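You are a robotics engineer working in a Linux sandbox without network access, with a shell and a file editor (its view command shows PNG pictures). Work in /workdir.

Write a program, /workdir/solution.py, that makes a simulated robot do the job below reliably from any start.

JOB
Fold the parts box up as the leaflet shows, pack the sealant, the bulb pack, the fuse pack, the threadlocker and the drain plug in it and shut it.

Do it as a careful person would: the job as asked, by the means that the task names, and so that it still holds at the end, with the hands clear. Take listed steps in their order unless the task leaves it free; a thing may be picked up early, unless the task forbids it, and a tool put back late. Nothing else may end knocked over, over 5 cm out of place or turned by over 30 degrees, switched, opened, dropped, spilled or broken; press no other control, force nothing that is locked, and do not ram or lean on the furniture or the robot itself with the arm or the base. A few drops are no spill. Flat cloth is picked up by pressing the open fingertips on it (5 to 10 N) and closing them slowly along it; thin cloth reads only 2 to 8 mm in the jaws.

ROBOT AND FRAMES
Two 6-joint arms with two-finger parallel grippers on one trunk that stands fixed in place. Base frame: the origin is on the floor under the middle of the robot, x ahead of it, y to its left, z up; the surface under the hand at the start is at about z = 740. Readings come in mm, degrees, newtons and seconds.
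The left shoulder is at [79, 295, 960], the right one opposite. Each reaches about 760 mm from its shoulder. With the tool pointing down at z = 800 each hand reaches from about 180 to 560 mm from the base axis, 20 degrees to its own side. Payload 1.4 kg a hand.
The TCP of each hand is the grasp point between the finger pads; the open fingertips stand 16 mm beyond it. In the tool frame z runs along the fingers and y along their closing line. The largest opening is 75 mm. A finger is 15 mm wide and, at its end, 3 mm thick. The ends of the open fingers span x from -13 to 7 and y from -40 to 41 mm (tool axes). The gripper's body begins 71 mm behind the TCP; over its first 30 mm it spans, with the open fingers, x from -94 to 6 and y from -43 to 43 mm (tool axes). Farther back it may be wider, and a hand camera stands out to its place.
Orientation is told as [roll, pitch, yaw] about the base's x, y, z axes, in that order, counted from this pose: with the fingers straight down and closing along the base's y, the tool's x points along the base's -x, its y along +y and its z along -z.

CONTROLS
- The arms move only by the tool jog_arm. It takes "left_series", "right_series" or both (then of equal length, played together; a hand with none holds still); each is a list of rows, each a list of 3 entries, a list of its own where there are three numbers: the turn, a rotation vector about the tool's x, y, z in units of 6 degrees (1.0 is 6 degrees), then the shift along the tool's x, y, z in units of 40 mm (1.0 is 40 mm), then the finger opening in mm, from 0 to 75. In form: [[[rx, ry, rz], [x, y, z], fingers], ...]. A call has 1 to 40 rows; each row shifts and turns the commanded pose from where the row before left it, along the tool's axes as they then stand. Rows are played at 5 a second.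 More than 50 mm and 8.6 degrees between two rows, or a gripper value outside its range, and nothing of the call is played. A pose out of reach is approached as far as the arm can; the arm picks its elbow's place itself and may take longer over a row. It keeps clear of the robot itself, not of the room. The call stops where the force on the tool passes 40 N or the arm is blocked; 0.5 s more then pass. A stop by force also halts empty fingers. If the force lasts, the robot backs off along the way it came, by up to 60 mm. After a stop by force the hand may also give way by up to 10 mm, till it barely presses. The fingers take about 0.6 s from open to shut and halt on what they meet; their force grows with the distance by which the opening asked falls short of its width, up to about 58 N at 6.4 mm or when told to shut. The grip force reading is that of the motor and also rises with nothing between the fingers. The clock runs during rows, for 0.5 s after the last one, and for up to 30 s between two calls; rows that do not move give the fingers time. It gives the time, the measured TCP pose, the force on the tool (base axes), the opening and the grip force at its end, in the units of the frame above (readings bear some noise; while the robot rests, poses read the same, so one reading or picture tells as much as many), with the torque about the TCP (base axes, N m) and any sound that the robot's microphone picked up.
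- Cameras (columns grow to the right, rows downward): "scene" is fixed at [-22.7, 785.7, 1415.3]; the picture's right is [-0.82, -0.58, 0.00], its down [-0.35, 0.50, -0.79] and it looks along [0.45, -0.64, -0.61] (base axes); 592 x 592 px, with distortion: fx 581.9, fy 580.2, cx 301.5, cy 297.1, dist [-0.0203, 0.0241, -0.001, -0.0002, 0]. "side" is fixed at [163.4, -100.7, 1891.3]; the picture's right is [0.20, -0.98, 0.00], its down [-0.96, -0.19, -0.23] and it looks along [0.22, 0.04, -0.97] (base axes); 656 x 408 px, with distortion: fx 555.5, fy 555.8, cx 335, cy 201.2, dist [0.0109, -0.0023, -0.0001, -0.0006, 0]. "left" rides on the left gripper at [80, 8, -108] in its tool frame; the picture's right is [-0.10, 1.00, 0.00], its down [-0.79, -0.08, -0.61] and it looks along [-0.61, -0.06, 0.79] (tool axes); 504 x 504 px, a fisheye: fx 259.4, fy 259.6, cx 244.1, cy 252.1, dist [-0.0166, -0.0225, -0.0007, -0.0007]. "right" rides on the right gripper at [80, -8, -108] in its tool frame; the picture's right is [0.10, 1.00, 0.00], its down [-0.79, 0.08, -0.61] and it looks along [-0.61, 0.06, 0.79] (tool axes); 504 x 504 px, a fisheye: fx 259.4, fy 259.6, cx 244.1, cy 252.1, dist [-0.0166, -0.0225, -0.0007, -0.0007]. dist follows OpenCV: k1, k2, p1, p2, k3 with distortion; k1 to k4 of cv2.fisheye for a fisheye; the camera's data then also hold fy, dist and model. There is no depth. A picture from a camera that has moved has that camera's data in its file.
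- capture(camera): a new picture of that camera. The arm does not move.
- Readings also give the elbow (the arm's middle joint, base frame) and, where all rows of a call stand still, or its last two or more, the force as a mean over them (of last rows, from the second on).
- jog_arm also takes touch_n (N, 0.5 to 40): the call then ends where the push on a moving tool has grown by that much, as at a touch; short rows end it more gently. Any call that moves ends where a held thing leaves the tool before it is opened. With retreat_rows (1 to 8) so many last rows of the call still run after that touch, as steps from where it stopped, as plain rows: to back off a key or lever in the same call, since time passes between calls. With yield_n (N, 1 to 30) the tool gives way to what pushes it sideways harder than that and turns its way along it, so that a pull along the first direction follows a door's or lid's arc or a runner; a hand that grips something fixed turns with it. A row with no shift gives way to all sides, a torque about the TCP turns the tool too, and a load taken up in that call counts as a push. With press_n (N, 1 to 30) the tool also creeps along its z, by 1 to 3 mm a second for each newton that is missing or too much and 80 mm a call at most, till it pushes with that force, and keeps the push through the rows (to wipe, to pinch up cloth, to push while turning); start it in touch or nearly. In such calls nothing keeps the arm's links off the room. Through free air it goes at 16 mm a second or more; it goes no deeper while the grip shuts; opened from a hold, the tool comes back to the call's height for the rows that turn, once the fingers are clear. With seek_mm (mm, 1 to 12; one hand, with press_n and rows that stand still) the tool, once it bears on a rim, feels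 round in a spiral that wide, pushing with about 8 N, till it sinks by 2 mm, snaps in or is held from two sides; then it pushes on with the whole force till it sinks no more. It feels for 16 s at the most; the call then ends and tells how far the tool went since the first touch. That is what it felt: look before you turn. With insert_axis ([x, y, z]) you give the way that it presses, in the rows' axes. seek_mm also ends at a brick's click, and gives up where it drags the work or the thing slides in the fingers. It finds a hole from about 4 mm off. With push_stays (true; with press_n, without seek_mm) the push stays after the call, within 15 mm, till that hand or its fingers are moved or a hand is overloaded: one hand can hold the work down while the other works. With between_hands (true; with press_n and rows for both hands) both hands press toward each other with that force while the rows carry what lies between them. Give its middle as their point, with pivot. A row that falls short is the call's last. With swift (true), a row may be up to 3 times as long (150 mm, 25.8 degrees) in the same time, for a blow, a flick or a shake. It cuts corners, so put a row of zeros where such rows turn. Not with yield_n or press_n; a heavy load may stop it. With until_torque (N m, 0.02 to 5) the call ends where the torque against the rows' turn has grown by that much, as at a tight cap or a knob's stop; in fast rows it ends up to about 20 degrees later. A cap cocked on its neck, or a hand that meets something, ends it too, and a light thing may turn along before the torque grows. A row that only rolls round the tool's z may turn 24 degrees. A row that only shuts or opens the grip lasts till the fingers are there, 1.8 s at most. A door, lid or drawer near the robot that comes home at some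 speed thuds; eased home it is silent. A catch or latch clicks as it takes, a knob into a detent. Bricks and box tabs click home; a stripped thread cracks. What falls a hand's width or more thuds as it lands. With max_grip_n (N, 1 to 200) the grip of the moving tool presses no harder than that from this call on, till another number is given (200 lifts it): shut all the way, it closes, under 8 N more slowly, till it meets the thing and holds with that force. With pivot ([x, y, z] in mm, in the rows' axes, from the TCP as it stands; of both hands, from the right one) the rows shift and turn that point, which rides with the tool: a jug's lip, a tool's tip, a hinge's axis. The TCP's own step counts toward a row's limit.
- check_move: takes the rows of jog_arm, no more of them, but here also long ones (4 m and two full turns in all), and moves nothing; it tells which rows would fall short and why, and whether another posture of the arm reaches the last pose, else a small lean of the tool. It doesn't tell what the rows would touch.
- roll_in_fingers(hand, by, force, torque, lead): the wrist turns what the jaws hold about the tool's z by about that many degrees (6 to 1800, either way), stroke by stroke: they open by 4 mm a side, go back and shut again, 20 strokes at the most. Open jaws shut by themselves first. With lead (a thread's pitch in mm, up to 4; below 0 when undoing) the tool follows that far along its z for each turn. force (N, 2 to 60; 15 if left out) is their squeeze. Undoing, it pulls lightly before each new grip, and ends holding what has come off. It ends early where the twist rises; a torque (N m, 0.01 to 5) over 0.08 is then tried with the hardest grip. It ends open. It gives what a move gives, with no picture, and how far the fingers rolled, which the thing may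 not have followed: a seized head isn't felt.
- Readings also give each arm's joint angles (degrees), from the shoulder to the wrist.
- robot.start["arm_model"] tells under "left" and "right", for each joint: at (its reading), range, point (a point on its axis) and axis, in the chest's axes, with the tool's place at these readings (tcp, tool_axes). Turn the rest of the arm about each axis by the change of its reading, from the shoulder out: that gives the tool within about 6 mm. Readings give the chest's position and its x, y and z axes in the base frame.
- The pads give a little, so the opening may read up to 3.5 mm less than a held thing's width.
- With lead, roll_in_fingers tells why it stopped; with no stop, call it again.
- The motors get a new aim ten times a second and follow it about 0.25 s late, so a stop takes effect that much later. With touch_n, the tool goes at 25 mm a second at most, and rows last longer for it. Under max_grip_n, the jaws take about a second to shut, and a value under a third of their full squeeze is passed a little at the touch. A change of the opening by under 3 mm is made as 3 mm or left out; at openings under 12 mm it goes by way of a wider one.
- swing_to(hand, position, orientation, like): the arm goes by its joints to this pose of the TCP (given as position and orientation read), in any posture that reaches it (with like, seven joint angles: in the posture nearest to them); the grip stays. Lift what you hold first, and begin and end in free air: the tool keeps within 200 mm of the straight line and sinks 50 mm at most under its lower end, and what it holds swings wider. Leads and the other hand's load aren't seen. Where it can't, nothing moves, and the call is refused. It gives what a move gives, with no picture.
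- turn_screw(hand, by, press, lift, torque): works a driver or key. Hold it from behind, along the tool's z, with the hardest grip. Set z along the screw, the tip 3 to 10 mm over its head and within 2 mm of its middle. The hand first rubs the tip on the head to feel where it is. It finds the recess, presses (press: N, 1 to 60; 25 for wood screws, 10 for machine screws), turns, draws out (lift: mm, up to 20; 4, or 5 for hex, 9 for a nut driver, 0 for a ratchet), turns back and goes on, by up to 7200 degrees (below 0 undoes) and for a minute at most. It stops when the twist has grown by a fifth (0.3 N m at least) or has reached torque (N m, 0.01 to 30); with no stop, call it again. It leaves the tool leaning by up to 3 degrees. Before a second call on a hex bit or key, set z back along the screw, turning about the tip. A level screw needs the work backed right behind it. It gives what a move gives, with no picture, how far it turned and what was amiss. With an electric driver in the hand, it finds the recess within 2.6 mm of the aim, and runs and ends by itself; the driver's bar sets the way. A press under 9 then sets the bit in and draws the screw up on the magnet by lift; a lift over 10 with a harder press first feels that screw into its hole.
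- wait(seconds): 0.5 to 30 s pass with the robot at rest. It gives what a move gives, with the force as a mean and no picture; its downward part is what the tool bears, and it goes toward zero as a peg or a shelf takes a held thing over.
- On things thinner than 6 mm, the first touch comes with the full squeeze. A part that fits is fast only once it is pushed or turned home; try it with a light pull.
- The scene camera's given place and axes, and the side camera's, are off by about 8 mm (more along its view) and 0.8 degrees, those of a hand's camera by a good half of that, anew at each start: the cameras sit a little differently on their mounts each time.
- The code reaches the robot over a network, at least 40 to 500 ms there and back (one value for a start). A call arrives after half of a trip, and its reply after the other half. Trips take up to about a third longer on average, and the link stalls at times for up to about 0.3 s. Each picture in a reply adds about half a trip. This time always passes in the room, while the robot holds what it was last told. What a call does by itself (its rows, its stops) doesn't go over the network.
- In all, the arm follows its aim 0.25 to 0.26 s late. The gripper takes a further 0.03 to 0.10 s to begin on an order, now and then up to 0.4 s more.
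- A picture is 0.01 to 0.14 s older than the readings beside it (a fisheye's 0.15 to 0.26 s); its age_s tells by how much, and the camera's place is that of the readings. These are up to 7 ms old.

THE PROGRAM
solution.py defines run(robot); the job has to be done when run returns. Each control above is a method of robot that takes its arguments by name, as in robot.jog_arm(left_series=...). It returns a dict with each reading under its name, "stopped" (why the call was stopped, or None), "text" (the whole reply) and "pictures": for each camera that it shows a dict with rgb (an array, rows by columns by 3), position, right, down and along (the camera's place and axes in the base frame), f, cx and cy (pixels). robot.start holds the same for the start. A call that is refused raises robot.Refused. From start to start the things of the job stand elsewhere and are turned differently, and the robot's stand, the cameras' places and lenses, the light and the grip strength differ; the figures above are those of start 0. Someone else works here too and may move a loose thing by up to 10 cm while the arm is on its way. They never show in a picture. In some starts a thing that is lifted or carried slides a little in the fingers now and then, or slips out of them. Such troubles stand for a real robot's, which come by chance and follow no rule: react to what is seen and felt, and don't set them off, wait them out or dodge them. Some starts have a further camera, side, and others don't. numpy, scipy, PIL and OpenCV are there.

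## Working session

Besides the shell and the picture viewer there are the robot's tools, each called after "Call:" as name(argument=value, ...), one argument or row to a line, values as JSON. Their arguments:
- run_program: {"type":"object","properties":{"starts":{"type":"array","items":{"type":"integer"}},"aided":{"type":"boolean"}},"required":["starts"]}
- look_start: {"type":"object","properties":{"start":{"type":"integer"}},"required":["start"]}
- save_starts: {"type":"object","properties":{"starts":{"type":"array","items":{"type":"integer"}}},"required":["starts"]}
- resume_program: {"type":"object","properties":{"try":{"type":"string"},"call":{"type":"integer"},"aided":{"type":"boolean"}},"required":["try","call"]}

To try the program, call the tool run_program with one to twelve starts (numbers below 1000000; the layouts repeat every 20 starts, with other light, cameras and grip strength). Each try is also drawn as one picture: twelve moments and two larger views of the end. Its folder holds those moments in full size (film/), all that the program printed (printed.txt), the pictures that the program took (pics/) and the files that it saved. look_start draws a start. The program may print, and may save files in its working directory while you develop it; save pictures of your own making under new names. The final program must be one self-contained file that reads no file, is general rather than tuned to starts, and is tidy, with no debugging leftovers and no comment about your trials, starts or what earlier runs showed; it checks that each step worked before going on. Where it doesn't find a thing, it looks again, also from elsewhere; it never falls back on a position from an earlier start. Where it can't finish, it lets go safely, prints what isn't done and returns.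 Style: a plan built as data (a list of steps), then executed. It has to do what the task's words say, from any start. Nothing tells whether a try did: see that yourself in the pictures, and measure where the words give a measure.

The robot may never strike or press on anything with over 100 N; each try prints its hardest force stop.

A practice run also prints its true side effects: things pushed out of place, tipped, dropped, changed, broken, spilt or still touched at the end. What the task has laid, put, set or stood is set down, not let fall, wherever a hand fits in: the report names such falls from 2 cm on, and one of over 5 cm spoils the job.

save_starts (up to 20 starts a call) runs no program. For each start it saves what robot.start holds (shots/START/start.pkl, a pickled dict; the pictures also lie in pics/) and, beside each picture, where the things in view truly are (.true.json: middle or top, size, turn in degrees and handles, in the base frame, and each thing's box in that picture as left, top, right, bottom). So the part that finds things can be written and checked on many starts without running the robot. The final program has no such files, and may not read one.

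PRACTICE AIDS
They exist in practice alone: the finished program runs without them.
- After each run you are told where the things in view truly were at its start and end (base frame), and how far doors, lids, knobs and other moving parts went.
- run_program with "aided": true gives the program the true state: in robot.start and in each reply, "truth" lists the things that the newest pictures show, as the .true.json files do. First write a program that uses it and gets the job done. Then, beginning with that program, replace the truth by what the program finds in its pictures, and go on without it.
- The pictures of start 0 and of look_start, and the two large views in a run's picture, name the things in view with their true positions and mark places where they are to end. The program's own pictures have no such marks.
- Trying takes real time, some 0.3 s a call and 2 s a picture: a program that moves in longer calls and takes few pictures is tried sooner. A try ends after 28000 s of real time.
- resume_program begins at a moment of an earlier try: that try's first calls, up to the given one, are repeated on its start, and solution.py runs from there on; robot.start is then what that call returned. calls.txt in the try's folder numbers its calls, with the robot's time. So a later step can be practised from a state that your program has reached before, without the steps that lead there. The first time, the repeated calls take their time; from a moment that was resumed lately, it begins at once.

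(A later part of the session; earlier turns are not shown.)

```bash
cd /workdir; cat src/p8_plan.py; cat src/p7_pack.py
```

```text
# ---------------------------------------------------------------- the plan

# How the idle hand holds the box: what takes hold, what lets go, and the arguments of the former.
Hold = namedtuple("Hold", "take free how")
GRIPPING_FRONT = Hold(Folder.grip_front, Folder.ungrip_front, ())
PRESSING_FRONT = Hold(Folder.press_front, Folder.free_front, ())
ON_FLOOR, ON_FRONT_WALL, ON_LID, BESIDE_WINGS, BESIDE_FLAP = (
    Hold(Folder.press_card, Folder.raise_hand, spot) for spot in ((0, 60), (-15, -124, 45), (0, 235), (0, 135, 30), (0, 158, 38)))

# A step of folding: `states` are those that the box may be in after it, `least` has the angles that its creases
# must then have kept, `span` names where the box is to lie, and `needs` an earlier step that it builds on.
Fold = namedtuple("Fold", "title action hand how hold states least span needs", defaults=(None, None))
Chore = namedtuple("Chore", "title action how needs", defaults=((), None))


def crack(hand, name, **how):
    return Fold(f"lift the {name}", Folder.break_crease, hand, dict(how, name=name), None,
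                [{name: (-2, 50)}], {name: 14}, "borne" if "near" in name else "far")


def side(end, **how):
    name, ears = f"{end} side", [f"{end} front ear", f"{end} back ear"]
    how = dict(name=name, along=-55, yaw=90, pitch=38, peak=156, press=19, dwell=15, **how)
    states = [{name: (35, 125)} | dict.fromkeys(ears, (-70, 10)), {name: (0, 35)} | dict.fromkeys(ears, 0)]
    return Fold(f"fold up the {name}", Folder.fold_over, "front", how, ON_FLOOR, states, {name: 90}, end, f"lift the {name}")


def ear(hand, end, hold, peak, pitch=0):
    name = f"{end} {hand} ear"
    return Fold(f"turn in the {name}", Folder.fold_ear, hand, dict(side=end, end=hand, peak=peak, dwell=3, pitch=pitch), hold,
                [{name: (-60, 100)}], {name: 78}, "near")


def wing(end, **how):
    name = f"{end} wing"
    how = dict(name=name, along=18, yaw=-90, pitch=38, peak=162, press=16, dwell=1, **how)
    return Fold(f"fold up the {name}", Folder.fold_over, "back", how, BESIDE_WINGS,
                [{name: (0, 130)}], {name: 90}, end, f"lift the {name}")


RAISED = [{"front wall": (0, 80), "inner wall": (0, 60)}]
ROLLED = [LOCKED, {"front wall": (35, 75), "inner wall": (50, 140)}]
SHUT = [{"back wall": 88, "lid": (68, 98), "flap": 88}, {"back wall": (30, 85), "lid": (0, 70), "flap": 70}]
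PLAN = [
    Chore("look round", "look_round"),
    Chore("make room and bring the blank near", "settle"),
    crack("front", "inner wall", along=0, yaw=0, pitch=15, angle=54),
    crack("front", "far side", along=-60, yaw=90, pitch=15),
    crack("back", "far wing", along=10, yaw=-90),
    crack("back", "flap", along=0, yaw=0),
    side("far"),
    crack("back", "near wing", along=10, yaw=-90, angle=42, inward=0.25),
    crack("front", "near side", along=-60, yaw=90, angle=42, inward=0.27),
    side("near", opening=74, roll=3),
    ear("back", "far", ON_FRONT_WALL, 156, 15),
    ear("back", "near", ON_FRONT_WALL, 156),
    ear("front", "far", ON_LID, 152, 10),
    ear("front", "near", ON_LID, 152),
    Fold("raise the front wall", Folder.raise_front, "front", {}, ON_LID, RAISED, {"front wall": 35}),
    Fold("break the crease of the wall top", Folder.break_wall_top, "front", {}, ON_LID, RAISED, {"front wall": 35}),
    Fold("roll the inner wall in", Folder.roll_front, "front", {}, ON_LID, ROLLED, {"inner wall": 160}),
    Fold("press the tabs home", Folder.press_tabs, "front", {}, ON_LID, ROLLED, {"inner wall": 160},
         needs="roll the inner wall in"),
    wing("near", opening=66),
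    wing("far", look_from=-45),
    Fold("fold up the flap", Folder.fold_over, "back",
         dict(name="flap", along=0, yaw=0, pitch=15, peak=120, press=18, dwell=1, roll=-25, opening=30), BESIDE_FLAP,
         [{"flap": (0, 110)}], {"flap": 55}, "near", "lift the flap"),
    *(Chore(f"pack the {name}", "pack", (name,)) for name in KINDS),
    Fold("lift the lid", Folder.lift_lid, "back", {}, GRIPPING_FRONT, [{"back wall": (0, 45)}], {"back wall": 7}),
    Fold("fold up the back wall", Folder.raise_back, "back", {}, GRIPPING_FRONT,
         [{"back wall": (5, 85), "lid": 10}], {"back wall": 28}),
    Fold("tuck the lid in", Folder.shut_lid, "back", {}, PRESSING_FRONT, SHUT, {"lid": 81}),
    Fold("press the lid home", Folder.press_lid, "back", {}, None, SHUT, {"lid": 89}, needs="tuck the lid in"),
]
STEPS = {step.title: step for step in PLAN}


class Job:
    """Works through a plan; each step is checked, and tried again if it did not do."""

    def __init__(self, robot):
        self.bench = Bench(robot)
        self.folder = self.packer = None
        self.holder, self.hold = None, None
        self.unmeasured = False                         # the box has been worked on but not seen since

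    def look_round(self):
        self.bench.survey()
        self.folder = Folder(self.bench)
        self.packer = Packer(self.bench, self.folder.station_in(self.folder.spans["near"]))

    def settle(self):
        """Brings the box to its station."""
        self.let_go()
        self.packer.make_room()
        for _ in range(3):
            if self.folder.astray() > 5:
                self.folder.lead_to_station() if self.bench.box.locked else self.folder.slide_to_station()
        if self.folder.astray() > 15:
            raise Trouble("the box does not come to its place")

    def pack(self, name):
        self.let_go()
        if self.folder.astray() > 30:
            self.settle()
        self.packer.pack(name)

    def let_go(self):
        holder, hold = self.holder, self.hold
        self.holder, self.hold = None, None
        if hold:
            hold.free(self.folder, holder)

    def fold(self, step):
        arm = self.folder.arms[step.hand]
        idle = self.bench.hands.other(arm)
        if self.unmeasured:
            raise Trouble("it is not known how the box stands")
        self.folder.span = self.folder.spans.get(step.span, self.folder.span)
        shut = self.bench.box.angles["lid"] > 70
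        if self.folder.astray() > 30 and not shut or step.span and not self.folder.in_span():
            self.settle()
        if (self.holder, self.hold) != (idle, step.hold):
            self.let_go()
            self.bench.go_to(arm if step.hold else idle, *PARKED)
            if step.hold:
                step.hold.take(self.folder, idle, *step.hold.how)
                self.holder, self.hold = idle, step.hold
        step.action(self.folder, arm, **step.how)

    def recover(self):
        """Frees both hands after something has gone wrong."""
        for arm in sorted(self.bench.arms.values(), key=lambda arm: arm is self.holder):
            try:
                self.let_go() if arm is self.holder else self.bench.back_off(arm)
            except Trouble as trouble:
                print(f"The {arm.name} hand is not free yet: {trouble}.")

    def attempt(self, step):
        """Tries a step once and tells whether it is done."""
        try:
            self.fold(step) if isinstance(step, Fold) else getattr(self, step.action)(*step.how)
        except Trouble as trouble:
            print(f"While trying to {step.title}: {trouble}.")
            self.recover()
            return isinstance(step, Fold) and self.has_kept(step, [False])
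        return isinstance(step, Chore) or self.has_kept(step, [True, False])

    def holds(self, step):
        return all(self.bench.box.angles[name] >= least for name, least in step.least.items())

    def has_kept(self, step, looks):
        """Measures the creases of a step; each look is taken from where the hand is or from above."""
        arm, self.unmeasured = self.folder.arms[step.hand], True
        try:
            for from_here in looks:
                self.bench.measure(arm, step.states, from_here)
                self.unmeasured = False
                if self.holds(step):
                    return True
        except Trouble as trouble:
            print(f"After trying to {step.title}: {trouble}.")
        return False

    def achieve(self, step, tries=5):
        """Tries a step until it is done, making good in between what it builds on."""
        for _ in range(tries):
            if self.attempt(step):
                return True
            if step.needs and not self.holds(STEPS[step.needs]) and not self.achieve(STEPS[step.needs], 2):
                break
        return False

    def work(self, plan):
        """Gives the steps that could not be done."""
        return list(itertools.dropwhile(self.achieve, plan))

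    def finish(self):
        self.recover()
        for arm in self.bench.arms.values():
            try:
                self.bench.go_to(arm, *PARKED)
            except Trouble as trouble:
                print(f"The {arm.name} hand stays where it is: {trouble}.")


def run(robot):
    job = Job(robot)
    try:
        left = job.work(PLAN)
    finally:
        job.finish()
    print("Not done: " + "; ".join(step.title for step in left) if left else "The box is folded, packed and shut.")
# ---------------------------------------------------------------- moving the things

# Each thing's place on the box's floor: x, y and the way its length points.
SLOTS = {"sealant": (-13, 54, 0), "bulb pack": (6, -21, 90), "fuse pack": (-49, -20, 0),
         "threadlocker": (55, 5, 90), "drain plug": (-46, 19, 90)}
WORK_ROOM = corners_of((-190, -310, 0), (190, 430, 0))  # what the hands need round the box, in its frame
PAD = vec(-1, 0, 8)
USUAL_PITCH = 18
Carry = namedtuple("Carry", "arm pitch roll pick place")


class Packer:
    """Picks the things up and sets them down, out of the way or in the box."""

    def __init__(self, bench, station):
        self.bench, self.box, self.things, self.station = bench, bench.box, bench.things, station
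        self.strays = {}                                # things to look for, each with the arm to do it
        self.stuck = set()                              # things that have slipped into the box where no hand gets them

    def slot(self, name):
        x, y, yaw = SLOTS[name]
        return self.box.tool_pose(frame(rz(yaw), (x, y, CARD)))

    def in_box(self, pose):
        return self.box.locked and all(abs(apply(inverse(self.box.pose), pose[:3, 3])[:2]) < (99, 78))

    def above(self, pose):
        """How high a thing is lifted from there."""
        return 76 if self.in_box(pose) else 34

    def over(self, arm, hand, pose):
        """The hand's pose for a last look at a thing before it goes down to it."""
        return shifted(hand, max(self.above(pose) + 15, TABLE + 125 - (hand @ arm.camera)[2, 3]) * Z)

    def opening(self, name, pose):
        return max(KINDS[name].width, KINDS[name].height) + (9 if self.in_box(pose) else 24)

    # ---- choosing how to hold a thing

    def grip(self, arm, name, pose, pitch, roll):
        """The hand's pose on a thing, from the side that leaves it the most room, and how much that is."""
        kind, opening, idle = KINDS[name], self.opening(name, pose), self.bench.hands.other(arm)
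        parked = idle.balls_at(idle.joints(looking(idle, *PARKED)), 14)
        c, s = cos_sin(pitch)
        height = 3.5 + 8 * c + 7 * abs(s) + abs(cos_sin(roll)[1]) * opening / 2

        def ease(hand):
            least = min(self.bench.leeway(arm, each, opening) for each in (hand, self.over(arm, hand, pose)))
            if least < -20:
                return least
            balls = arm.balls_at(arm.reach(hand)[0], opening)
            gap = min(self.box.gap(balls[:HAND_BALL_COUNT]), self.bench.gap_to_things(balls[:HAND_BALL_COUNT], name))
            return min(least, gap + 6, gap_to_balls(balls, parked) - 25)

        yaws = range(0, 360, 30 if kind.small else 180)
        return max(((ease(hand), hand) for hand in (pose @ hand_pose(height * Z, yaw, pitch, roll, PAD) for yaw in yaws)),
                   key=lambda grip: grip[0])

    def picks(self, name):
        """All ways to pick a thing up: what each costs, the room it leaves, and the beginning of a carry."""
        picks = []
        for arm in self.bench.arms.values():
            for pitch in range(-30, 55, 6):
                for roll in (0, -8, 8):
                    ease, hand = self.grip(arm, name, self.things[name], pitch, roll)
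                    cost = abs(pitch - USUAL_PITCH) / 12 + abs(roll) / 2 + (arm.side * hand[1, 3] < 0)
                    picks.append((cost, ease, Carry(arm, pitch, roll, hand, None)))
        return [pick for pick in picks if pick[1] > 0]

    def best_carry(self, name, picks, goal):
        """The best of the picks with which the thing can also be set down at the goal, or None."""
        best, chosen = -np.inf, None
        for cost, ease, carry in sorted(picks, key=lambda pick: pick[0]):
            if min(8, ease) - cost > best:
                there, hand = self.grip(carry.arm, name, goal, carry.pitch, carry.roll)
                if there > 0 and min(8, ease, there) - cost > best:
                    best, chosen = min(8, ease, there) - cost, carry._replace(place=hand)
        return chosen

    def gap_to_work(self, name, pose):
        """How far a thing lies from where the blank is, will be slid and will be folded."""
        blank = apply(self.box.pose, RIM_POINT * 1.06)
        hull = cv2.convexHull(np.float32(np.vstack([blank, apply(self.station, WORK_ROOM)])[:, :2]))
        corners = apply(pose, corners_of(*thing_block(name, pose)[:2]))
        return min(-cv2.pointPolygonTest(hull, tuple(corner[:2]), True) for corner in corners)

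    def balls_of(self, name, pose):
        low, high, _ = thing_block(name, pose)
        ends = [vec(max(0, high[0] - 11), y, 0) for y in (11 - high[1], high[1] - 11)]
        return carried(np.vstack([beads(end * (-1, 1, 1) + 11 * Z, end + 11 * Z, 5, 11) for end in ends]), pose)

    def parking_places(self, name, lane):
        """Free places off the work and off the lane, handy to pick from, the nearest first."""
        here = self.things[name][:3, 3]
        points = [vec(x, y * side, TABLE) for x in range(int(max(290, self.bench.table_edge + 65)), 570, 15)
                  for y in range(340, 506, 15) for side in (1, -1)]
        for point in sorted(points, key=lambda point: norm(point - here)):
            arm = self.bench.arms["left" if point[1] > 0 else "right"]
            for yaw in (0, 25 * arm.side):
                pose = frame(rz(yaw), point)
                balls = self.balls_of(name, pose)
                if (self.gap_to_work(name, pose) > 8 and self.bench.gap_to_things(balls, name) > 26
                        and (lane is None or gap_to_balls(balls, lane) > 26) and self.bench.gap_to_fixtures(balls) > 40
                        and self.grip(arm, name, pose, USUAL_PITCH, 0)[0] > 6):
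                    yield pose

    # ---- doing it

    def look_for(self, arm, name, from_here=True):
        """Finds a thing again: from where the hand is, from round its last place, and then all over the table."""
        bench, here = self.bench, self.things[name][:3, 3]
        near = Grid(here[:2] - 180, here[:2] + 180, 2.0)
        if not (from_here and bench.spot(name, [view_of(bench.shoot(arm))], near)
                or bench.spot(name, bench.views_round(arm, here), near)
                or bench.spot(name, high_views(bench.tour(SECOND_TOUR)), FAR_TABLE)):
            raise Trouble(f"the {name} is not to be seen")

    def find_strays(self):
        """Looks for the things that may no longer lie where they did."""
        for name, arm in list(self.strays.items()):
            self.look_for(arm, name, from_here=False)
            del self.strays[name]

    def doubt_round(self, arm, name):
        """Notes that a thing, and those on the table round it, have to be looked for."""
        near = [other for other, pose in self.things.items()
                if norm((pose - self.things[name])[:3, 3]) < 160 and not self.in_box(pose)]
        self.strays.update(dict.fromkeys([name, *near], arm))

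    def go_over(self, arm, name, hand):
        """Brings the hand over the thing and looks. Gives how the thing lies off the place where it was thought to be."""
        known = self.things[name]
        self.bench.go_to(self.bench.hands.other(arm), *PARKED)
        over = self.over(arm, hand, known)
        self.bench.travel(arm, Way(over, self.opening(name, known) + 12), still=2)
        self.look_for(arm, name)
        yaw = 0 if KINDS[name].small else wrapped(heading(self.things[name]) - heading(known), 180)
        self.things[name] = frame(rz(yaw) @ known[:3, :3], self.things[name][:3, 3])
        if norm(over - arm.aim) > 1 or norm(self.things[name] - known) > 12 or abs(yaw) > 12:
            return None
        return self.things[name] @ inverse(known) @ hand

    def lower(self, arm, hand, opening=None):
        """Goes down to a pose in steps, or until the hand meets something. Gives how far above the pose it stays."""
        trim, height = 0, (arm.aim - hand)[2, 3]
        for z in np.linspace(min(60, height - 12), 0, 5):
            trim = self.bench.hands.track(arm, [Way(shifted(hand, z * Z), opening)], within=7, times=2, trim=trim)
            if (arm.pose - arm.aim)[2, 3] > 8 and z < 50:
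                break
        return (arm.pose - hand)[2, 3]

    @staticmethod
    def holds(arm, name):
        kind = KINDS[name]
        return arm.squeeze > 2 and min(kind.width - 9, kind.height - 4) < arm.width < max(kind.width, kind.height) + 6

    def check_grip(self, arm, name):
        if not self.holds(arm, name):
            raise Trouble(f"the {name} is not rightly in the fingers")

    def carry(self, name, carry, goal):
        """Takes the thing to the goal. Tells whether it did: it may not have been where it was thought to be."""
        pick = self.go_over(carry.arm, name, carry.pick)
        if pick is not None:
            try:
                self.pick_and_place(name, carry._replace(pick=pick), goal)
            except Trouble:
                self.doubt_round(carry.arm, name)
                raise
        return pick is not None

    def pick_and_place(self, name, carry, goal):
        bench, arm, pick, start = self.bench, carry.arm, carry.pick, self.things[name]
        if self.lower(arm, pick, self.opening(name, start)) > 8:
            if self.in_box(start):
                self.stuck.add(name)
            raise Trouble(f"the fingers do not get down beside the {name}")
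        bench.move(arm, Way(pick, 0, trim=arm.lean), still=4, max_grip_n=10)
        self.check_grip(arm, name)
        slack = frame(None, (inverse(pick) @ arm.pose)[:3, 3] * (1, 0, 1))
        arm.load = carried(self.balls_of(name, self.things.pop(name)), inverse(pick))
        try:
            bench.move(arm, Way(shifted(pick, self.above(start) * Z)), step=10)
            self.set_down(arm, name, carry.place @ slack, goal)
        except Trouble:
            if len(arm.load) and self.holds(arm, name):
                self.set_down(arm, name, pick @ slack, start)
            raise
        finally:
            where = arm.pose @ inverse(pick @ slack) @ start
            self.things[name] = frame(rz(heading(where)), (*where[:2, 3], TABLE + CARD * self.in_box(where)))

    def set_down(self, arm, name, hand, goal):
        """Sets down what the hand holds. Over the box it first looks where that lies."""
        bench, known = self.bench, self.box.pose
        bench.travel(arm, Way(shifted(hand, self.above(goal) * Z)), step=25, still=2)
        if self.in_box(goal):
            bench.measure(arm)
            hand = self.box.pose @ inverse(known) @ hand
            bench.travel(arm, Way(shifted(hand, self.above(goal) * Z)), step=25)
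        self.check_grip(arm, name)
        if self.lower(arm, shifted(hand, -Z)) > 30:
            raise Trouble(f"the {name} does not go down to its place")
        self.check_grip(arm, name)
        arm.load = NO_BALLS
        bench.move(arm, Way(arm.aim, self.opening(name, goal), trim=arm.lean), still=2, max_grip_n=200)
        bench.move(arm, Way(shifted(hand, (self.above(goal) + 10) * Z)), step=15, still=2)

    def hooks(self, name, yaws):
        """Ways to put the fingertips behind a thing. A hand that is spun onto its side reaches the farthest."""
        pose, kind = self.things[name], KINDS[name]
        leans = [(pitch, 0) for pitch in (18, 30, 40, 46, 0, -20)] + [(pitch, spin) for pitch in (48, 53, 57) for spin in (80, -80)]
        for yaw, (pitch, spin) in itertools.product(yaws, leans):
            opening = 4 if spin else kind.length / 3
            points = (pose[:3, 3] + rz(yaw) @ vec(far, 0, kind.height - 9) for far in itertools.count(10, 2))
            point = next(point for point in points if gap_to_block(
                beads(point - rz(yaw) @ Y * opening / 2, point + rz(yaw) @ Y * opening / 2, 3, 10), *thing_block(name, pose)) > 0)
            hand = hand_pose(point, yaw, pitch, at=HEEL)
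            yield yaw, Way(about(point, hand[:3, 2], spin) @ hand, opening)

    def draw_nearer(self, name):
        """Draws a thing that can't be gripped where it lies over the table."""
        pose, bench = self.things[name], self.bench
        arm = bench.arms["left" if pose[1, 3] > 0 else "right"]
        handy = vec(420, 380 * arm.side, TABLE)

        def lane(shift):
            return np.vstack([self.balls_of(name, shifted(pose, shift * share + 8 * Z)) for share in np.linspace(0.2, 1, 7)])

        def worth(hook, shift):
            poses, balls = (hook.pose, self.over(arm, hook.pose, pose), shifted(hook.pose, shift)), lane(shift)
            room = min(0, bench.gap_to_things(balls, name) - 10, 3 * bench.gap_to_fixtures(balls) - 30, 6 * self.box.gap(balls) - 20)
            reach = min(6, *(bench.leeway(arm, each, hook.opening) for each in poses))
            return 20 * reach + 3 * room - norm(pose[:3, 3] + shift - handy)

        outward = math.degrees(math.atan2(*(pose[:3, 3] - handy)[1::-1]))
        hook, shift = max(((hook, rz(yaw + aside) @ X * -far) for yaw, hook in self.hooks(name, outward + vec(0, -20, 20, -40, 40))
                           for aside in (0, -15, 15) for far in (50, 100, 150)), key=lambda draw: worth(*draw))
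        for other in [other for other in self.things if other != name]:
            if gap_to_block(lane(shift), *thing_block(other, self.things[other])) < 8 and self.park(other, lane(shift)):
                return
        hand = self.go_over(arm, name, hook.pose)
        if hand is not None:
            bench.move(arm, Way(shifted(hand, 30 * Z), hook.opening), step=15, still=1)
            bench.move(arm, Way(hand), Way(hand, None, -1.5 * Z, HEEL), step=5)
            bench.move(arm, Way(shifted(hand, shift), None, unit(shift) - Z, HEEL), step=7)
            bench.move(arm, Way(self.over(arm, arm.aim, pose)), step=12, still=2)
            self.things[name] = shifted(self.things[name], shift - 10 * unit(shift))
            self.doubt_round(arm, name)

    def park(self, name, lane=None):
        """Goes to carry a thing to a parking place. Tells whether there is a way to."""
        picks = self.picks(name)
        for _, place in zip(range(12 * bool(picks)), self.parking_places(name, lane)):
            if carry := self.best_carry(name, picks, place):
                if self.carry(name, carry, place):
                    self.look_for(carry.arm, name)
                return True
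        return False

    def set_aside(self, name):
        """Brings a thing a step nearer to a handy place."""
        if not self.park(name):
            self.draw_nearer(name)

    def in_the_way(self):
        return [name for name, pose in self.things.items() if not self.in_box(pose) and self.gap_to_work(name, pose) < 0]

    def make_room(self):
        """Sets aside what lies in the way of the folding."""
        for _ in range(12):
            self.find_strays()
            if names := self.in_the_way():
                self.set_aside(max(names, key=lambda name: len(self.picks(name))))

    def misplaced(self, name):
        """Whether a packed thing lies in the way of the others, or of the lid's wings and flap."""
        kind, pose = KINDS[name], self.things[name]
        half = vec(kind.length, kind.width, 0) / 2
        x, y, _ = apply(inverse(self.box.pose) @ pose, corners_of(-half, half) - kind.grip * X).T
        return abs(x).max() > 86 or y.min() < -65 or norm((pose - self.slot(name))[:2, 3]) > (30 if kind.small else 13)

    def lies_well(self, arm, name):
        """Looks at the box and at a thing that has been set down in it; from more sides if it seems misplaced."""
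        bench, here = self.bench, self.things[name][:3, 3]
        near = Grid(here[:2] - 90, here[:2] + 90, 2.0)
        bench.measure(arm)
        bench.spot(name, [view_of(bench.shoot(arm))], near)
        if self.misplaced(name):
            bench.spot(name, bench.views_round(arm, here), near)
        return not self.misplaced(name)

    def pack(self, name):
        """Sets a thing down at its place in the box, and puts it right up to twice."""
        times = 0
        for _ in range(10):
            self.find_strays()
            carry = times < 3 and name not in self.stuck and self.best_carry(name, self.picks(name), self.slot(name))
            if carry:
                if self.carry(name, carry, self.slot(name)):
                    if self.lies_well(carry.arm, name):
                        return
                    times += 1
            elif self.in_box(self.things[name]):
                print(f"The {name} is in the box, though not at the place meant for it.")
                return
            else:
                self.set_aside(name)
        raise Trouble(f"the {name} does not come into the box")
```

```bash
cd /workdir/dev; python lg.py 098_start46 451 535 | cut -c1-200; cat lg.py | head -40
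```

```text
451 cap r true [381, -25] -1 est [381.6 -24.5 740. ] {'NS': 90, 'NFE': 90, 'IW': 179, 'FW': 90, 'NBE': 88, 'FFE': 90, 'FS': 90}
452 go_to:1162 r 17 [ -49.9 -296.7  200.1] [ -49.8 -310.7  200.1] miss [-3, 3, 0] F [0, 1, -2] w 14.0 0.0   
455 go_over:1881 l 24 [-50.7 498.7  52.4] [ 16.3 510.1  52.5] miss [-1, -1, -2] F [0, 0, 2] w 68.0 0.0   
456 cap l true [381, -25] -1 est [381.6 -24.5 740. ] {'flap': 64, 'NFE': 90, 'FW': 90, 'NWi': 97, 'IW': 179, 'FWi': 98, 'FFE': 90}
457 lower:1893 l 2 [-52.6 500.6  39.7] [  3.4 506.3  39.5] miss [-3, -1, -2] F [1, 0, 2] w 56.3 0.2   
458 lower:1893 l 2 [-49.2 501.8  32.3] [  6.8 507.4  32.3] miss [0, 0, 0] F [0, 1, 1] w 56.3 0.1   
459 lower:1893 l 2 [-49.  501.9  23.9] [  7.  507.6  23.9] miss [1, 0, 0] F [1, 0, 2] w 56.3 0.0   
460 lower:1893 l 2 [-49.9 501.3  14.2] [  6.1 507.1  14.1] miss [0, -1, 0] F [1, 0, 2] w 56.3 0.1   
461 lower:1893 l 2 [-50.  502.9   6. ] [  6.  508.8   6. ] miss [0, 1, 1] F [1, 0, 3] w 56.3 0.1   
462 pick_and_place:1924 l 5 [-38.  504.4   4.7] [ -6.6 507.5   4.7] miss [-1, 1, 0] F [1, 0, 1] w 31.6 12.5   
463 pick_and_place:1929 l 4 [-39.9 502.6  37.8] [ -8.4 505.6  37.7] miss [-2, -1, -1] F [1, 1, -2] w 31.6 11.8   
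464 set_down:1942 l 36 [ 81.4 298.4  77.2] [ 82.7 286.9  77.1] miss [27, 290, -6] F [5, 0, 0] w 11.5 0.0 stopped in row 17 (left hand): the held thing left the tool;  
465 back_off:1169 l 3 [ 80.6 304.3  77.1] [ 83.2 281.2  77. ] miss [0, 0, 0] F [2, -1, 0] w 23.2 0.1   
466 back_off:1169 r 3 [ -47.8 -299.3  204.3] [ -47.6 -313.3  204.3] miss [0, 0, 4] F [-1, 1, -1] w 14.0 0.0   
469 views_round:1251 l 5 [ 87.1 297.6 129.7] [ 87.4 283.3 129.7] miss [-2, -2, 0] F [-1, 0, -3] w 14.3 0.1   
470 cap l true [381, -25] -1 est [381.6 -24.5 740. ] {'FWi': 98, 'flap': 64, 'NWi': 97, 'FBE': 85, 'NBE': 88}
471 views_round:1251 l 18 [ 90.5 287.5 130. ] [ 78.9 279.1 129.9] miss [-1, -1, 0] F [-4, 0, -1] w 14.3 0.1   
472 cap l true [381, -25] -1 est [381.6 -24.5 740. ] {'FWi': 98, 'flap': 64, 'NWi': 97, 'FBE': 85, 'NBE': 88}
473 views_round:1251 l 33 [ 78.9 305.3 130.2] [ 90.7 297.3 130.2] miss [0, 1, 0] F [-5, 0, -2] w 14.3 0.1   
474 cap l true [381, -25] -1 est [381.6 -24.5 740. ] {'flap': 64, 'FWi': 98, 'NWi': 97, 'FBE': 85, 'NBE': 88}
475 go_over:1881 l 9 [ 51.4 363.7  53. ] [ 98.6 315.   53. ] miss [-2, -1, -1] F [0, -1, 2] w 67.8 0.0   
476 cap l true [381, -25] -1 est [381.6 -24.5 740. ] {'flap': 64, 'FWi': 98, 'NWi': 97, 'FBE': 85, 'NBE': 88, 'FW': 90}
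477 lower:1893 l 2 [ 52.9 362.   39.9] [ 90.1 320.6  39.8] miss [-3, 0, -2] F [-1, 0, 2] w 55.7 0.0   
478 lower:1893 l 2 [ 53.2 362.5  30.4] [ 90.4 321.   30. ] miss [-3, 1, -3] F [-5, 0, 2] w 55.7 0.1   
479 lower:1893 l 2 [ 59.8 361.7  26.5] [ 96.8 320.1  27. ] miss [4, 0, 3] F [1, 0, 2] w 55.7 0.1   
480 lower:1893 l 2 [ 56.9 362.1  14.2] [ 94.1 320.6  14.3] miss [1, 0, 0] F [1, 0, 2] w 55.7 0.0   
481 lower:1893 l 2 [ 56.7 360.8   5. ] [ 93.8 319.3   5.1] miss [1, -1, 0] F [1, 0, 1] w 55.7 0.1   
482 pick_and_place:1924 l 5 [ 64.4 352.4   3. ] [ 85.5 328.9   3. ] miss [0, -1, -2] F [0, 1, 1] w 31.6 10.2   
483 pick_and_place:1929 l 4 [ 62.2 352.6  35.8] [ 83.4 329.1  35.7] miss [-2, 0, -3] F [0, 1, -1] w 31.6 10.6   
484 set_down:1942 l 28 [71.4  4.7 80. ] [39.8  4.5 80.1] miss [1, 0, -2] F [-6, 4, -1] w 31.6 10.3   
485 cap l true [371, -66] -6 est [374.3 -29.5 740.7] {'FBE': 85, 'FS': 90, 'NBE': 88, 'FFE': 90, 'IW': 179, 'FW': 90, 'FWi': 98}
486 measure:1279 l 9 [ 15.5  27.3 156.3] [-14.1  16.1 156.4] miss [1, 2, -4] F [5, -2, 1] w 31.6 10.8   
487 cap l true [371, -66] -6 est [376.4 -15.4 739.4] {'FBE': 85, 'NBE': 88, 'FS': 90, 'NS': 90, 'IW': 179, 'FW': 90, 'FFE': 90}
488 measure:1279 l 12 [ 16.3 126.1 197.9] [  3.5  97.2 197.7] miss [1, 2, -2] F [1, -1, -1] w 31.6 10.2   
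489 cap l true [371, -66] -6 est [373.5 -58.6 739.1] {'FBE': 85, 'NBE': 88, 'FWi': 98, 'NWi': 97, 'flap': 63, 'FS': 90}
490 measure:1279 l 16 [-12.2 229.8 168.5] [-36.1 209.2 168.5] miss [-1, 0, -1] F [3, -2, 0] w 31.6 10.4   
491 cap l true [371, -66] -6 est [372.2 -66.  740.1] {'flap': 63, 'NWi': 97, 'FWi': 98, 'NBE': 88, 'FBE': 85, 'FW': 90}
492 set_down:1946 l 19 [71.   4.  80.3] [39.4  4.  80.4] miss [0, -1, -1] F [-8, 6, -1] w 31.6 10.9   
493 lower:1893 l 3 [71.7  3.  66.2] [40.1  3.  66.2] miss [1, -2, 1] F [1, 0, 2] w 31.6 10.7   
494 lower:1893 l 2 [69.   4.6 47.4] [37.4  4.7 47.6] miss [-2, 0, -2] F [1, -1, 2] w 31.6 10.4   
495 lower:1893 l 2 [69.8  5.6 32.6] [38.2  5.7 32.6] miss [-1, 1, -2] F [-1, 1, 1] w 31.6 11.1   
496 lower:1893 l 2 [71.1  3.8 21.6] [39.5  3.7 21.5] miss [0, -1, 2] F [1, 0, 1] w 31.6 10.6   
497 lower:1893 l 2 [70.6  5.7  8.2] [39.   5.7  8.4] miss [0, 1, 3] F [-2, 1, 2] w 31.6 10.7   
498 set_down:1952 l 3 [75.2  6.7  5.6] [33.5  6.8  5.9] miss [-1, 2, 1] F [2, -2, 2] w 41.7 0.1   
499 set_down:1953 l 8 [76.1  4.  89.6] [34.4  4.1 89.9] miss [0, -1, -2] F [0, 1, -3] w 41.7 0.1   
500 cap l true [371, -66] -6 est [371.3 -69.1 742. ] {'FS': 90, 'FBE': 85, 'FFE': 90, 'IW': 179, 'FW': 90, 'NBE': 88, 'NFE': 90}
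501 cap l true [371, -66] -6 est [371.3 -69.1 740. ] {'FS': 90, 'FBE': 85, 'FFE': 90, 'IW': 179, 'FW': 90, 'NBE': 88, 'NFE': 90}
502 go_over:1881 l 21 [ 25.3 555.3  52.8] [ 31.3 496.8  52.7] miss [-2, -1, -1] F [1, 1, -2] w 58.8 0.1   
503 cap l true [371, -66] -6 est [371.3 -69.1 740. ] {'flap': 63, 'FW': 90, 'IW': 179, 'NFE': 90, 'FFE': 90, 'FWi': 98, 'NWi': 97}
504 lower:1893 l 2 [ 25.9 545.4  43.9] [ 30.7 498.9  43.7] miss [0, -2, 2] F [0, 0, 1] w 46.8 0.0   
505 lower:1893 l 2 [ 24.  546.3  32. ] [ 28.4 499.7  32.1] miss [-2, -1, -1] F [2, -1, 2] w 46.8 0.1   
506 lower:1893 l 2 [ 24.8 549.5  21.5] [ 29.3 502.9  21.7] miss [-1, 2, -2] F [-5, -3, 1] w 46.8 0.2   
507 lower:1893 l 2 [ 27.8 548.6  14.8] [ 32.4 502.   14.7] miss [2, 1, 0] F [1, 1, 3] w 46.8 0.1   
508 lower:1893 l 2 [ 25.1 546.9   4.3] [ 29.7 500.4   4.3] miss [-1, -1, -1] F [0, 1, 2] w 46.8 0.0   
509 pick_and_place:1924 l 5 [ 26.  532.6   3.2] [ 27.9 513.1   3.1] miss [-1, -1, -2] F [-1, 0, 0] w 19.6 10.1   
510 pick_and_place:1929 l 4 [ 25.4 531.7  35.3] [ 27.3 512.2  35.3] miss [-2, -2, -4] F [0, 0, -3] w 19.6 10.2   
511 set_down:1942 l 28 [-44.   10.9  79.4] [-53.8  27.9  79.6] miss [-3, 0, -2] F [-3, 3, 0] w 19.6 9.8   
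512 cap l true [371, -66] -6 est [371.1 -69.2 742. ] {'NS': 90, 'NBE': 88, 'NFE': 90, 'IW': 179, 'FW': 90, 'FBE': 85, 'FS': 90}
513 set_down:1946 l 1 [-43.6  11.   79.7] [-53.3  28.   79.8] miss [-3, 0, -2] F [-4, 3, -1] w 19.6 9.8   
514 lower:1893 l 3 [-41.6   9.6  64. ] [-51.3  26.6  64.1] miss [-1, -1, -1] F [1, 0, 1] w 19.6 10.3   
515 lower:1893 l 2 [-41.1  10.9  48.7] [-50.9  27.9  48.8] miss [-1, 0, -1] F [1, -1, 1] w 19.6 10.0   
516 lower:1893 l 2 [-40.2  11.2  35.7] [-50.1  28.1  35.5] miss [0, 0, 1] F [1, -1, 0] w 19.6 9.7   
517 lower:1893 l 2 [-41.   10.9  19.9] [-50.8  27.9  19.9] miss [0, 0, 0] F [2, -2, 1] w 19.6 10.6   
518 lower:1893 l 2 [-41.   11.2   9.6] [-50.8  28.2   9.7] miss [0, 0, 5] F [0, 0, 2] w 19.6 9.6   
519 set_down:1952 l 3 [-37.6   5.8   9.7] [-53.3  33.2   9.7] miss [0, 0, 5] F [0, -1, 1] w 31.6 0.1   
520 set_down:1953 l 8 [-38.7   5.7  91.4] [-54.4  33.1  91.6] miss [-1, 0, 0] F [0, 1, -2] w 31.6 0.1   
521 cap l true [371, -66] -6 est [371.1 -69.  742.5] {'NS': 90, 'NBE': 88, 'NFE': 90, 'IW': 179, 'FW': 90, 'FBE': 85, 'FS': 90}
522 cap l true [371, -66] -6 est [371.1 -69.  740. ] {'NS': 90, 'NBE': 88, 'NFE': 90, 'IW': 179, 'FW': 90, 'FBE': 85, 'FS': 90}
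523 views_round:1251 l 40 [-46.1  60.9 123.9] [-48.9  47.5 123.2] miss [-8, 9, -6] F [2, -1, 0] w 13.7 0.1   
524 views_round:1251 l 7 [-38.8  53.6 128.5] [-37.4  40.  128.5] miss [1, 1, -1] F [4, -4, 0] w 13.7 0.1   
525 cap l true [371, -66] -6 est [371.1 -69.  740. ] {'NBE': 88, 'NS': 90, 'FBE': 85, 'NFE': 90, 'IW': 179, 'FW': 90, 'FS': 90}
526 views_round:1251 l 18 [-37.7  50.9 127.3] [-48.1  42.  127.2] miss [1, 1, -3] F [4, -3, 0] w 13.7 0.1   
527 cap l true [371, -66] -6 est [371.1 -69.  740. ] {'NBE': 88, 'NS': 90, 'FBE': 85, 'NFE': 90, 'IW': 179, 'FW': 90, 'FS': 90}
528 views_round:1251 l 34 [-48.6  47.5 130.5] [-36.7  40.7 130.5] miss [1, -1, 0] F [-2, 2, 0] w 13.7 0.1   
529 cap l true [371, -66] -6 est [371.1 -69.  740. ] {'NBE': 88, 'NS': 90, 'NFE': 90, 'IW': 179, 'FBE': 85, 'FW': 90, 'FS': 90}
530 go_over:1881 l 40 [-30.1  84.1  93.5] [-71.4  70.6  97.9] miss [-9, 4, -1] F [4, -3, 0] w 43.7 0.1   
531 go_over:1881 l 6 [-21.   76.6  94.7] [-64.5  72.4  94.8] miss [-1, 1, -2] F [3, -1, 0] w 43.7 0.1   
532 cap l true [371, -66] -6 est [371.1 -69.  740. ] {'NBE': 88, 'NS': 90, 'FBE': 85, 'NWi': 97, 'IW': 179, 'NFE': 90}
533 views_round:1251 l 28 [-33.1  83.9 130.5] [-31.8  70.2 130.4] miss [0, 0, 0] F [-1, 1, 0] w 13.7 0.1   
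534 cap l true [371, -66] -6 est [371.1 -69.  740. ] {'NBE': 88, 'NS': 90, 'FBE': 85, 'IW': 179, 'NWi': 97, 'FS': 90, 'NFE': 90}
535 views_round:1251 l 18 [-31.7  72.2 128.2] [-42.1  63.3 128.2] miss [-1, 0, -2] F [2, -2, 0] w 13.7 0.0   
"""lg.py run lo hi : jog calls;  lg.py run lo hi pics [W]: pictures with fitted edges"""
from dj import *
from vt import draw,sheet
def load2(run):
    d=sorted(glob.glob('/workdir/runs/'+run) or glob.glob('/workdir/runs/'+run+'*'))[-1];base,log=pickle.load(open(d+'/log2.pkl','rb'));return {base+i:e for i,e in enumerate(log) if i}
def arms_of(k,r=None):
    out={}
    for h,x in k['extra']['arms'].items():
        a=Arm.__new__(Arm);a.name=h;a.side=SIDE[h];a.__dict__.update(x);a.load=NO_BALLS;a.usual=joints_for(a.side,frame(FINGERS_DOWN,(345,295*a.side,935)))[0];a.set_errors(x['errors']);out[h]=a
        if r and h+'_position' in r: a.note(r)
    return out
def view_at(e):
    n,k,r=e;A=arms_of(k);a=A[k['camera']];p=dict(r['pictures'][a.name]);p['rgb']=cv2.imdecode(p['rgb'],1)
    a.read=joints_for(a.side,camera_pose(p)@inverse(a.told_camera))[0]
    return view_of(Shot(a,p,{x:(x.read,x.width) for x in A.values()}))
def truth_box(e):
    T=Box(e[1]['extra']['box'].pose,dict(e[1]['extra']['box'].angles));T.angles.update(truth_into(T,e[2].get('truth',[])));return T
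if __name__=='__main__':
    L=load2(sys.argv[1]);lo,hi=int(sys.argv[2]),int(sys.argv[3]);ims=[]
    for i in range(lo,hi+1):
        if i not in L: continue
        n,k,r=L[i]
        if len(sys.argv)>4:
            if n=='capture' and k['camera'] in SIDE:
                W=int(sys.argv[5]) if len(sys.argv)>5 else 400;v=view_at(L[i])
                if sys.argv[4]=='raw':
                    m=cv2.resize(v.lens['rgb'][::-1,::-1,::-1],(W,W),interpolation=cv2.INTER_CUBIC).copy();cv2.putText(m,str(i),(5,18),0,.6,(0,255,255),2);ims.append(m)
                else: ims.append(draw(v,k.get('after') or k['extra']['box'],W,str(i)))
        elif n=='jog_arm':
            A=arms_of(k,r);B=inverse(k['extra']['box'].pose)
            for h,a in A.items():
                if h+'_series' in k:
                    T=B@a.pose;f=apply(T,[fingertip(1,a.width),fingertip(-1,a.width)]);m=apply(T,fingertip())-apply(B@a.aim,fingertip())
                    print(i,k['at'],h[0],len(k[h+'_series']),np.round(f[0],1),np.round(f[1],1),'miss',r1(m),'F',r1(B[:3,:3]@a.force),'w',a.width,r[h+'_finger_force'],(r['stopped'] or '')[:60],[str(v)[:90] for q,v in r.items() if 'reach' in q] or '',r.get('heard',''))
        elif n=='capture':
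            T=Box(k['extra']['box'].pose);g=truth_into(T,r.get('truth',[]));print(i,'cap',k['camera'][0],'true',r1(T.pose[:2,3]),r1(heading(T.pose)),'est',np.round(k.get('after',k['extra']['box']).pose[:3,3],1),{short(n):r1(v) for n,v in g.items() if abs(v)>2})
    if ims: sheet(ims,min(len(ims),1600//ims[0].shape[0]))
```

```bash
cd /workdir; cat src/p5_bench.py
```

```text
# ---------------------------------------------------------------- the work place

Block = namedtuple("Block", "low high pose")

# Places to look from, for the left hand: the fingertips' x, y and height, then yaw, pitch and roll.
PARKED = (330, 330, 200, 0, 0, 0)
LOOKOUT = (290, 330, 215, 0, 22, 0)
TOUR = [(300, 400, 190, 20, 30, 0), (280, 120, 220, 0, 22, 0), (410, 160, 170, 80, -20, -20), (400, 0, 130, 75, 20, -45),
        (410, 40, 130, -25, 15, 35), (370, 80, 120, -45, 30, -45), (360, 190, 120, -60, 30, 25),
        (380, 60, 180, -80, -10, 40), (410, 80, 120, -90, 20, -15)]
SECOND_TOUR = [(340, 480, 200, 45, 25, 0), (420, 400, 190, 10, 25, 0), (400, 260, 220, 0, 15, 0), (360, 130, 220, -30, 15, 0)]
OVER_BOX = [(0, 20, 160, -70, 15, 0), (10, 110, 200, -25, 5, 0), (-20, 220, 170, -50, 20, 0), (-20, 300, 170, -60, 25, 0)]
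UNSEEN = [Block(vec(520, -350, 740), vec(900, 350, 860), None), Block(vec(560, -350, 740), vec(900, 350, 1030), None)]


def looking(arm, x, y, height, yaw, pitch, roll):
    return hand_pose((x, y * arm.side, TABLE + height), yaw * arm.side, pitch, roll * arm.side)


def stand_blocks(pose):
    return [Block(vec(-4, -STAND_HALF, 0), vec(160, STAND_HALF, 12), pose),
            Block(vec(0, -STAND_HALF, 0), vec(120, STAND_HALF, STAND_LENGTH), pose @ frame(ry(STAND_LEAN), (8, 0, 0)))]


def thing_block(name, pose):
    kind = KINDS[name]
    half = vec(kind.length / 2 + abs(kind.grip), kind.width / 2, 0)
    return Block(-half, half + kind.height * Z, pose)


def carried(balls, pose):
    return np.c_[apply(pose, balls[:, :3]), balls[:, 3]]


class Bench:
    """The hands together with what is known of the things round them."""

    def __init__(self, robot):
        self.hands = Hands(robot)
        self.arms = self.hands.arms
        self.box = None
        self.fixtures = UNSEEN                          # blocks to keep off
        self.table_edge = 0.0
        self.things = {}                                # the pose of each, with its origin under the place to grip
        self.random = np.random.default_rng(1)

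    # ---- moving

    def gap_to_things(self, balls, but=None):
        return min((gap_to_block(balls, *thing_block(name, pose)) for name, pose in self.things.items() if name != but),
                   default=999)

    def gap_to_fixtures(self, balls):
        return min(gap_to_block(balls, *block) for block in self.fixtures)

    def room(self, arm, q, opening):
        """How much more room than needed the arm has: to the other arm, the chest, the table and the rest."""
        balls = np.vstack([carried(arm.load, arm.pose_at(q)), arm.balls_at(q, opening)])
        hand = balls[:len(arm.load) + HAND_BALL_COUNT + 4]
        lowest = (hand[:, 2] - hand[:, 3]).min() - TABLE
        return vec(gap_to_balls(balls, self.hands.other(arm).balls()) - 28, arm.room_at_chest(q, opening) - 10,
                   lowest - 25, self.gap_to_fixtures(balls) - 22, self.gap_to_things(hand) - 14 if lowest < 50 else 99,
                   self.box.gap(hand) - 22 if self.box and lowest < 290 else 99)

    def route(self, arm, goal, opening):
        """Joint angles that lead to the goal without touching anything."""
        start = arm.reach(arm.aim)[0]
        need = np.minimum(0, np.minimum(self.room(arm, start, opening), self.room(arm, goal, opening)) - 3)

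        def line(a, b):
            return np.linspace(a, b, int(abs(a - b).max() / 3.5) + 2)[1:]

        def moved(q, shift):
            return joints_for(arm.side, shifted(forward(arm.side, q), shift))

        def clear(q, shift=np.zeros(3)):
            q, margin = moved(q, shift)
            return margin > 0.5 and (self.room(arm, q, opening) >= need).all()

        def free(*corners):
            return all(clear(q) for a, b in zip(corners, corners[1:]) for q in self.random.permutation(line(a, b)))

        def drawn_off(q, reach):
            drawn, margin = moved(q, self.random.normal(vec(0, 0.3 * arm.side, 0.7) * reach, 0.4 * reach))
            return drawn if margin > 1 and free(q, drawn) else q

        straight = [start, *line(start, goal)]
        lifts = [next((lift for lift in range(0, 90, 8) if clear(q, lift * Z)), 0) for q in straight]
        hopping = [moved(q, max(lifts[max(0, k - 1):k + 2]) * Z)[0] for k, q in enumerate(straight)] + [goal]
        if free(start, *hopping):
            return hopping
        for attempt in range(120):
            first, last = (drawn_off(q, 50 + 2 * attempt) for q in (start, goal))
            if free(first, last):
                return np.vstack([line(start, first), line(first, last), line(last, goal)])
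        raise Trouble(f"the {arm.name} arm has no free way to {np.round(arm.pose_at(goal)[:3, 3])}")

    def travel(self, arm, way, still=0, step=45):
        """A quick move through free air."""
        if arm.adrift:
            self.hands.aim_anew(arm)
        opening = arm.opening if way.opening is None else way.opening
        route = [arm.reach(arm.aim)[0], *self.route(arm, arm.joints(way.pose), max(opening, arm.opening, arm.width))]
        ways = [Way(arm.pose_at(q), way.opening) for last, q in zip(route, route[1:]) if norm(q - last) > 0.01]
        self.hands.move({arm: ways or [way]}, step=step, rotation=8, still=still)

    def move(self, arm, *ways, **options):
        self.hands.move({arm: ways}, **options)

    def go_to(self, arm, *place):
        pose = looking(arm, *place)
        if norm(pose - arm.aim) > 1:
            self.travel(arm, Way(pose, 14), still=2)

    def back_off(self, arm):
        """Takes off any force, lets go, and draws the fingers out along their length."""
        here = arm.pose
        if arm.lean.any():
            self.move(arm, Way(arm.aim))
        self.move(arm, Way(arm.aim, min(75, arm.width + 12) if arm.opening < arm.width else None), still=2, max_grip_n=200)
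        arm.load = NO_BALLS
        if self.room(arm, arm.reach(here)[0], arm.width).min() < 0:
            outs = [shifted(here, far * unit(lift * Z - here[:3, 2])) for far in (70, 50, 30, 15) for lift in (0, 1, 9)]
            self.move(arm, *[Way(out) for out in outs if self.leeway(arm, out, arm.opening) > -6][:1], step=12)

    def leeway(self, arm, pose, opening):
        """How far a pose stays within the arm's reach and off chest, fixtures and table (below 0: not enough)."""
        q, margin = arm.reach(pose)
        if margin < 0:
            return 2 * margin - 8
        balls = arm.balls_at(q, opening)
        lowest = (balls[:, 2] - balls[:, 3])[FINGER_BALL_COUNT:].min() - TABLE
        return min(2 * margin - 8, arm.room_at_chest(q, opening) - 4, self.gap_to_fixtures(balls) - 8, lowest - 10)

    # ---- looking

    def shoot(self, arm):
        picture = self.hands.robot.capture(camera=arm.name)["pictures"][arm.name]
        arm.read = joints_for(arm.side, camera_pose(picture) @ inverse(arm.told_camera))[0]
        return Shot(arm, picture, {each: (each.read, each.width) for each in self.arms.values()})

    def tour(self, places):
        """Each hand in turn takes a picture from each of the places."""
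        shots, arms = [], sorted(self.arms.values(), key=lambda arm: -abs(arm.pose[1, 3]))
        for arm in arms:
            self.go_to(arm, *LOOKOUT)
        for arm in arms:
            for place in [*places, LOOKOUT]:
                self.go_to(arm, *place)
                shots.append(self.shoot(arm))
        return shots

    def survey(self):
        """Finds the flat blank, learns from it where the hands truly are, and finds all the rest."""
        shots = []
        for places in (TOUR, SECOND_TOUR):
            shots += self.tour(places)
            box = find_blank(shots)
            if len(calibrate(list(self.arms.values()), shots, box)) >= 0.6 * len(shots):
                break
        else:
            raise Trouble("the flat parts box is not to be seen")
        views = list(map(view_of, shots))
        stand = find_stand(views)
        self.box, self.table_edge = box, find_table_edge(views)
        self.fixtures = UNSEEN if stand is None else stand_blocks(stand)
        for name in KINDS:
            if not self.spot(name, high_views(shots), FAR_TABLE):
                shots += self.tour(SECOND_TOUR)
                if not self.spot(name, high_views(shots), FAR_TABLE):
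                    raise Trouble(f"the {name} is not to be seen")

    def spot(self, name, views, grid):
        """Looks for a thing in the views and notes its pose. Tells whether it was found."""
        taken = [(pose[:3, 3], KINDS[other].width / 2 + 18) for other, pose in self.things.items() if other != name]
        quality, pose = search_thing(KINDS[name], views, grid, taken)
        if name in self.things:                         # most likely it still lies as it did
            known = self.things[name]
            staying = fit_thing(KINDS[name], views, apply(known, -KINDS[name].grip * X), heading(known))
            quality, pose = staying if staying[0] > max(0.35, 0.8 * quality) else (quality, pose)
        if quality < 0.55 and KINDS[name].small:
            blocks = [thing_block(other, pose) for other, pose in self.things.items() if other != name]
            off_table = Block(vec(-999, -999, 0), vec(max(190, self.table_edge), 999, TABLE), None)
            toppled, there = search_speck(views, grid, self.box, [*blocks, *self.fixtures, off_table])
            quality, pose = (toppled, there) if toppled > 0.5 else (quality, pose)
        if quality > 0.35:
            self.things[name] = pose @ frame(None, KINDS[name].grip * X)
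        return quality > 0.35

    def tightness(self, arm, pose):
        q, margin = arm.reach(pose)
        return -min(0, margin - 2, *self.room(arm, q, 14))

    def views_round(self, arm, point):
        """Pictures of a place from up to three sides."""
        views = []
        for yaw in (0, -55, 55):
            x, y, _ = point * (1, arm.side, 1) + rz(yaw) @ X * 10
            pose = min((looking(arm, np.clip(x, 300, far), np.clip(y, -20, 500), height, yaw, 15, 0)
                        for height in (130, 170, 210) for far in (540, 480, 420)), key=partial(self.tightness, arm))
            if self.tightness(arm, pose) < 8:
                self.travel(arm, Way(pose, 14), still=2)
                views.append(view_of(self.shoot(arm)))
        return views

    def sees_box(self, view, states):
        """Corrects the box's place and creases by a view; it is in one of the states, or else as it was."""
        fit = max((fit_creases(self.box, view, state) for state in states or [{}]), key=lambda fit: edge_score(fit.box, view))
        if fit.found < 20 or fit.share < 0.6 or max(fit.doubt.values(), default=0) > 8:
            return False
        yaw = heading(fit.box.pose @ inverse(self.box.pose))
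        self.box.pose = frame(rz(yaw) @ self.box.pose[:3, :3], (*fit.box.pose[:2, 3], TABLE))
        self.box.angles = fit.box.angles
        return True

    def over_box(self, arm):
        """The poses from which the hand can look down on the box, the clearest first."""
        x, y = np.clip(self.box.pose[:2, 3] * (1, arm.side), (330, -40), (410, 150))
        top = placed(self.box.frames(), RIM_PANEL, RIM_POINT)[:, 2].max() - TABLE
        best, *others = sorted((looking(arm, x + ahead, y + aside, max(height, top + 40), *lean)
                                for ahead, aside, height, *lean in OVER_BOX), key=partial(self.tightness, arm))
        return [best] + [pose for pose in others if self.tightness(arm, pose) < 8]

    def measure(self, arm, states=(), from_here=True):
        """Looks at the box from where the hand is, and from above if that is not clear."""
        if from_here and self.sees_box(view_of(self.shoot(arm)), states):
            return
        views, known = [], self.box.pose
        for pose in self.over_box(arm):
            self.travel(arm, Way(pose, 14), still=2)
            views.append(view_of(self.shoot(arm)))
            if self.sees_box(views[-1], states):
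                return
        self.box.pose = search_box(self.box, views[:2], range(-40, 41, 3)).pose
        if not any(self.sees_box(view, states) for view in views):
            self.box.pose = known
            raise Trouble("the box does not look as it should")

    def approach(self, arm, way_of):
        """Travels to a waypoint that goes by the box's place, and checks that place from there."""
        before = self.box.pose[:3, 3]
        self.travel(arm, way_of(), still=2)
        self.measure(arm)
        if norm(self.box.pose[:3, 3] - before) > 25:
            raise Trouble("the box has been moved")
        if norm(way_of().pose - arm.aim) > 4:
            self.travel(arm, way_of())
```

```bash
cd /workdir/dev; python lg.py 098_start46 512 534 raw 520; grep -n "drain" ../runs/098_start46/printed.txt | head -5
```

```text
1:fails [8, 21, 24, 25, 25, 25, 25, 25] left pack the drain plug t 1475
```

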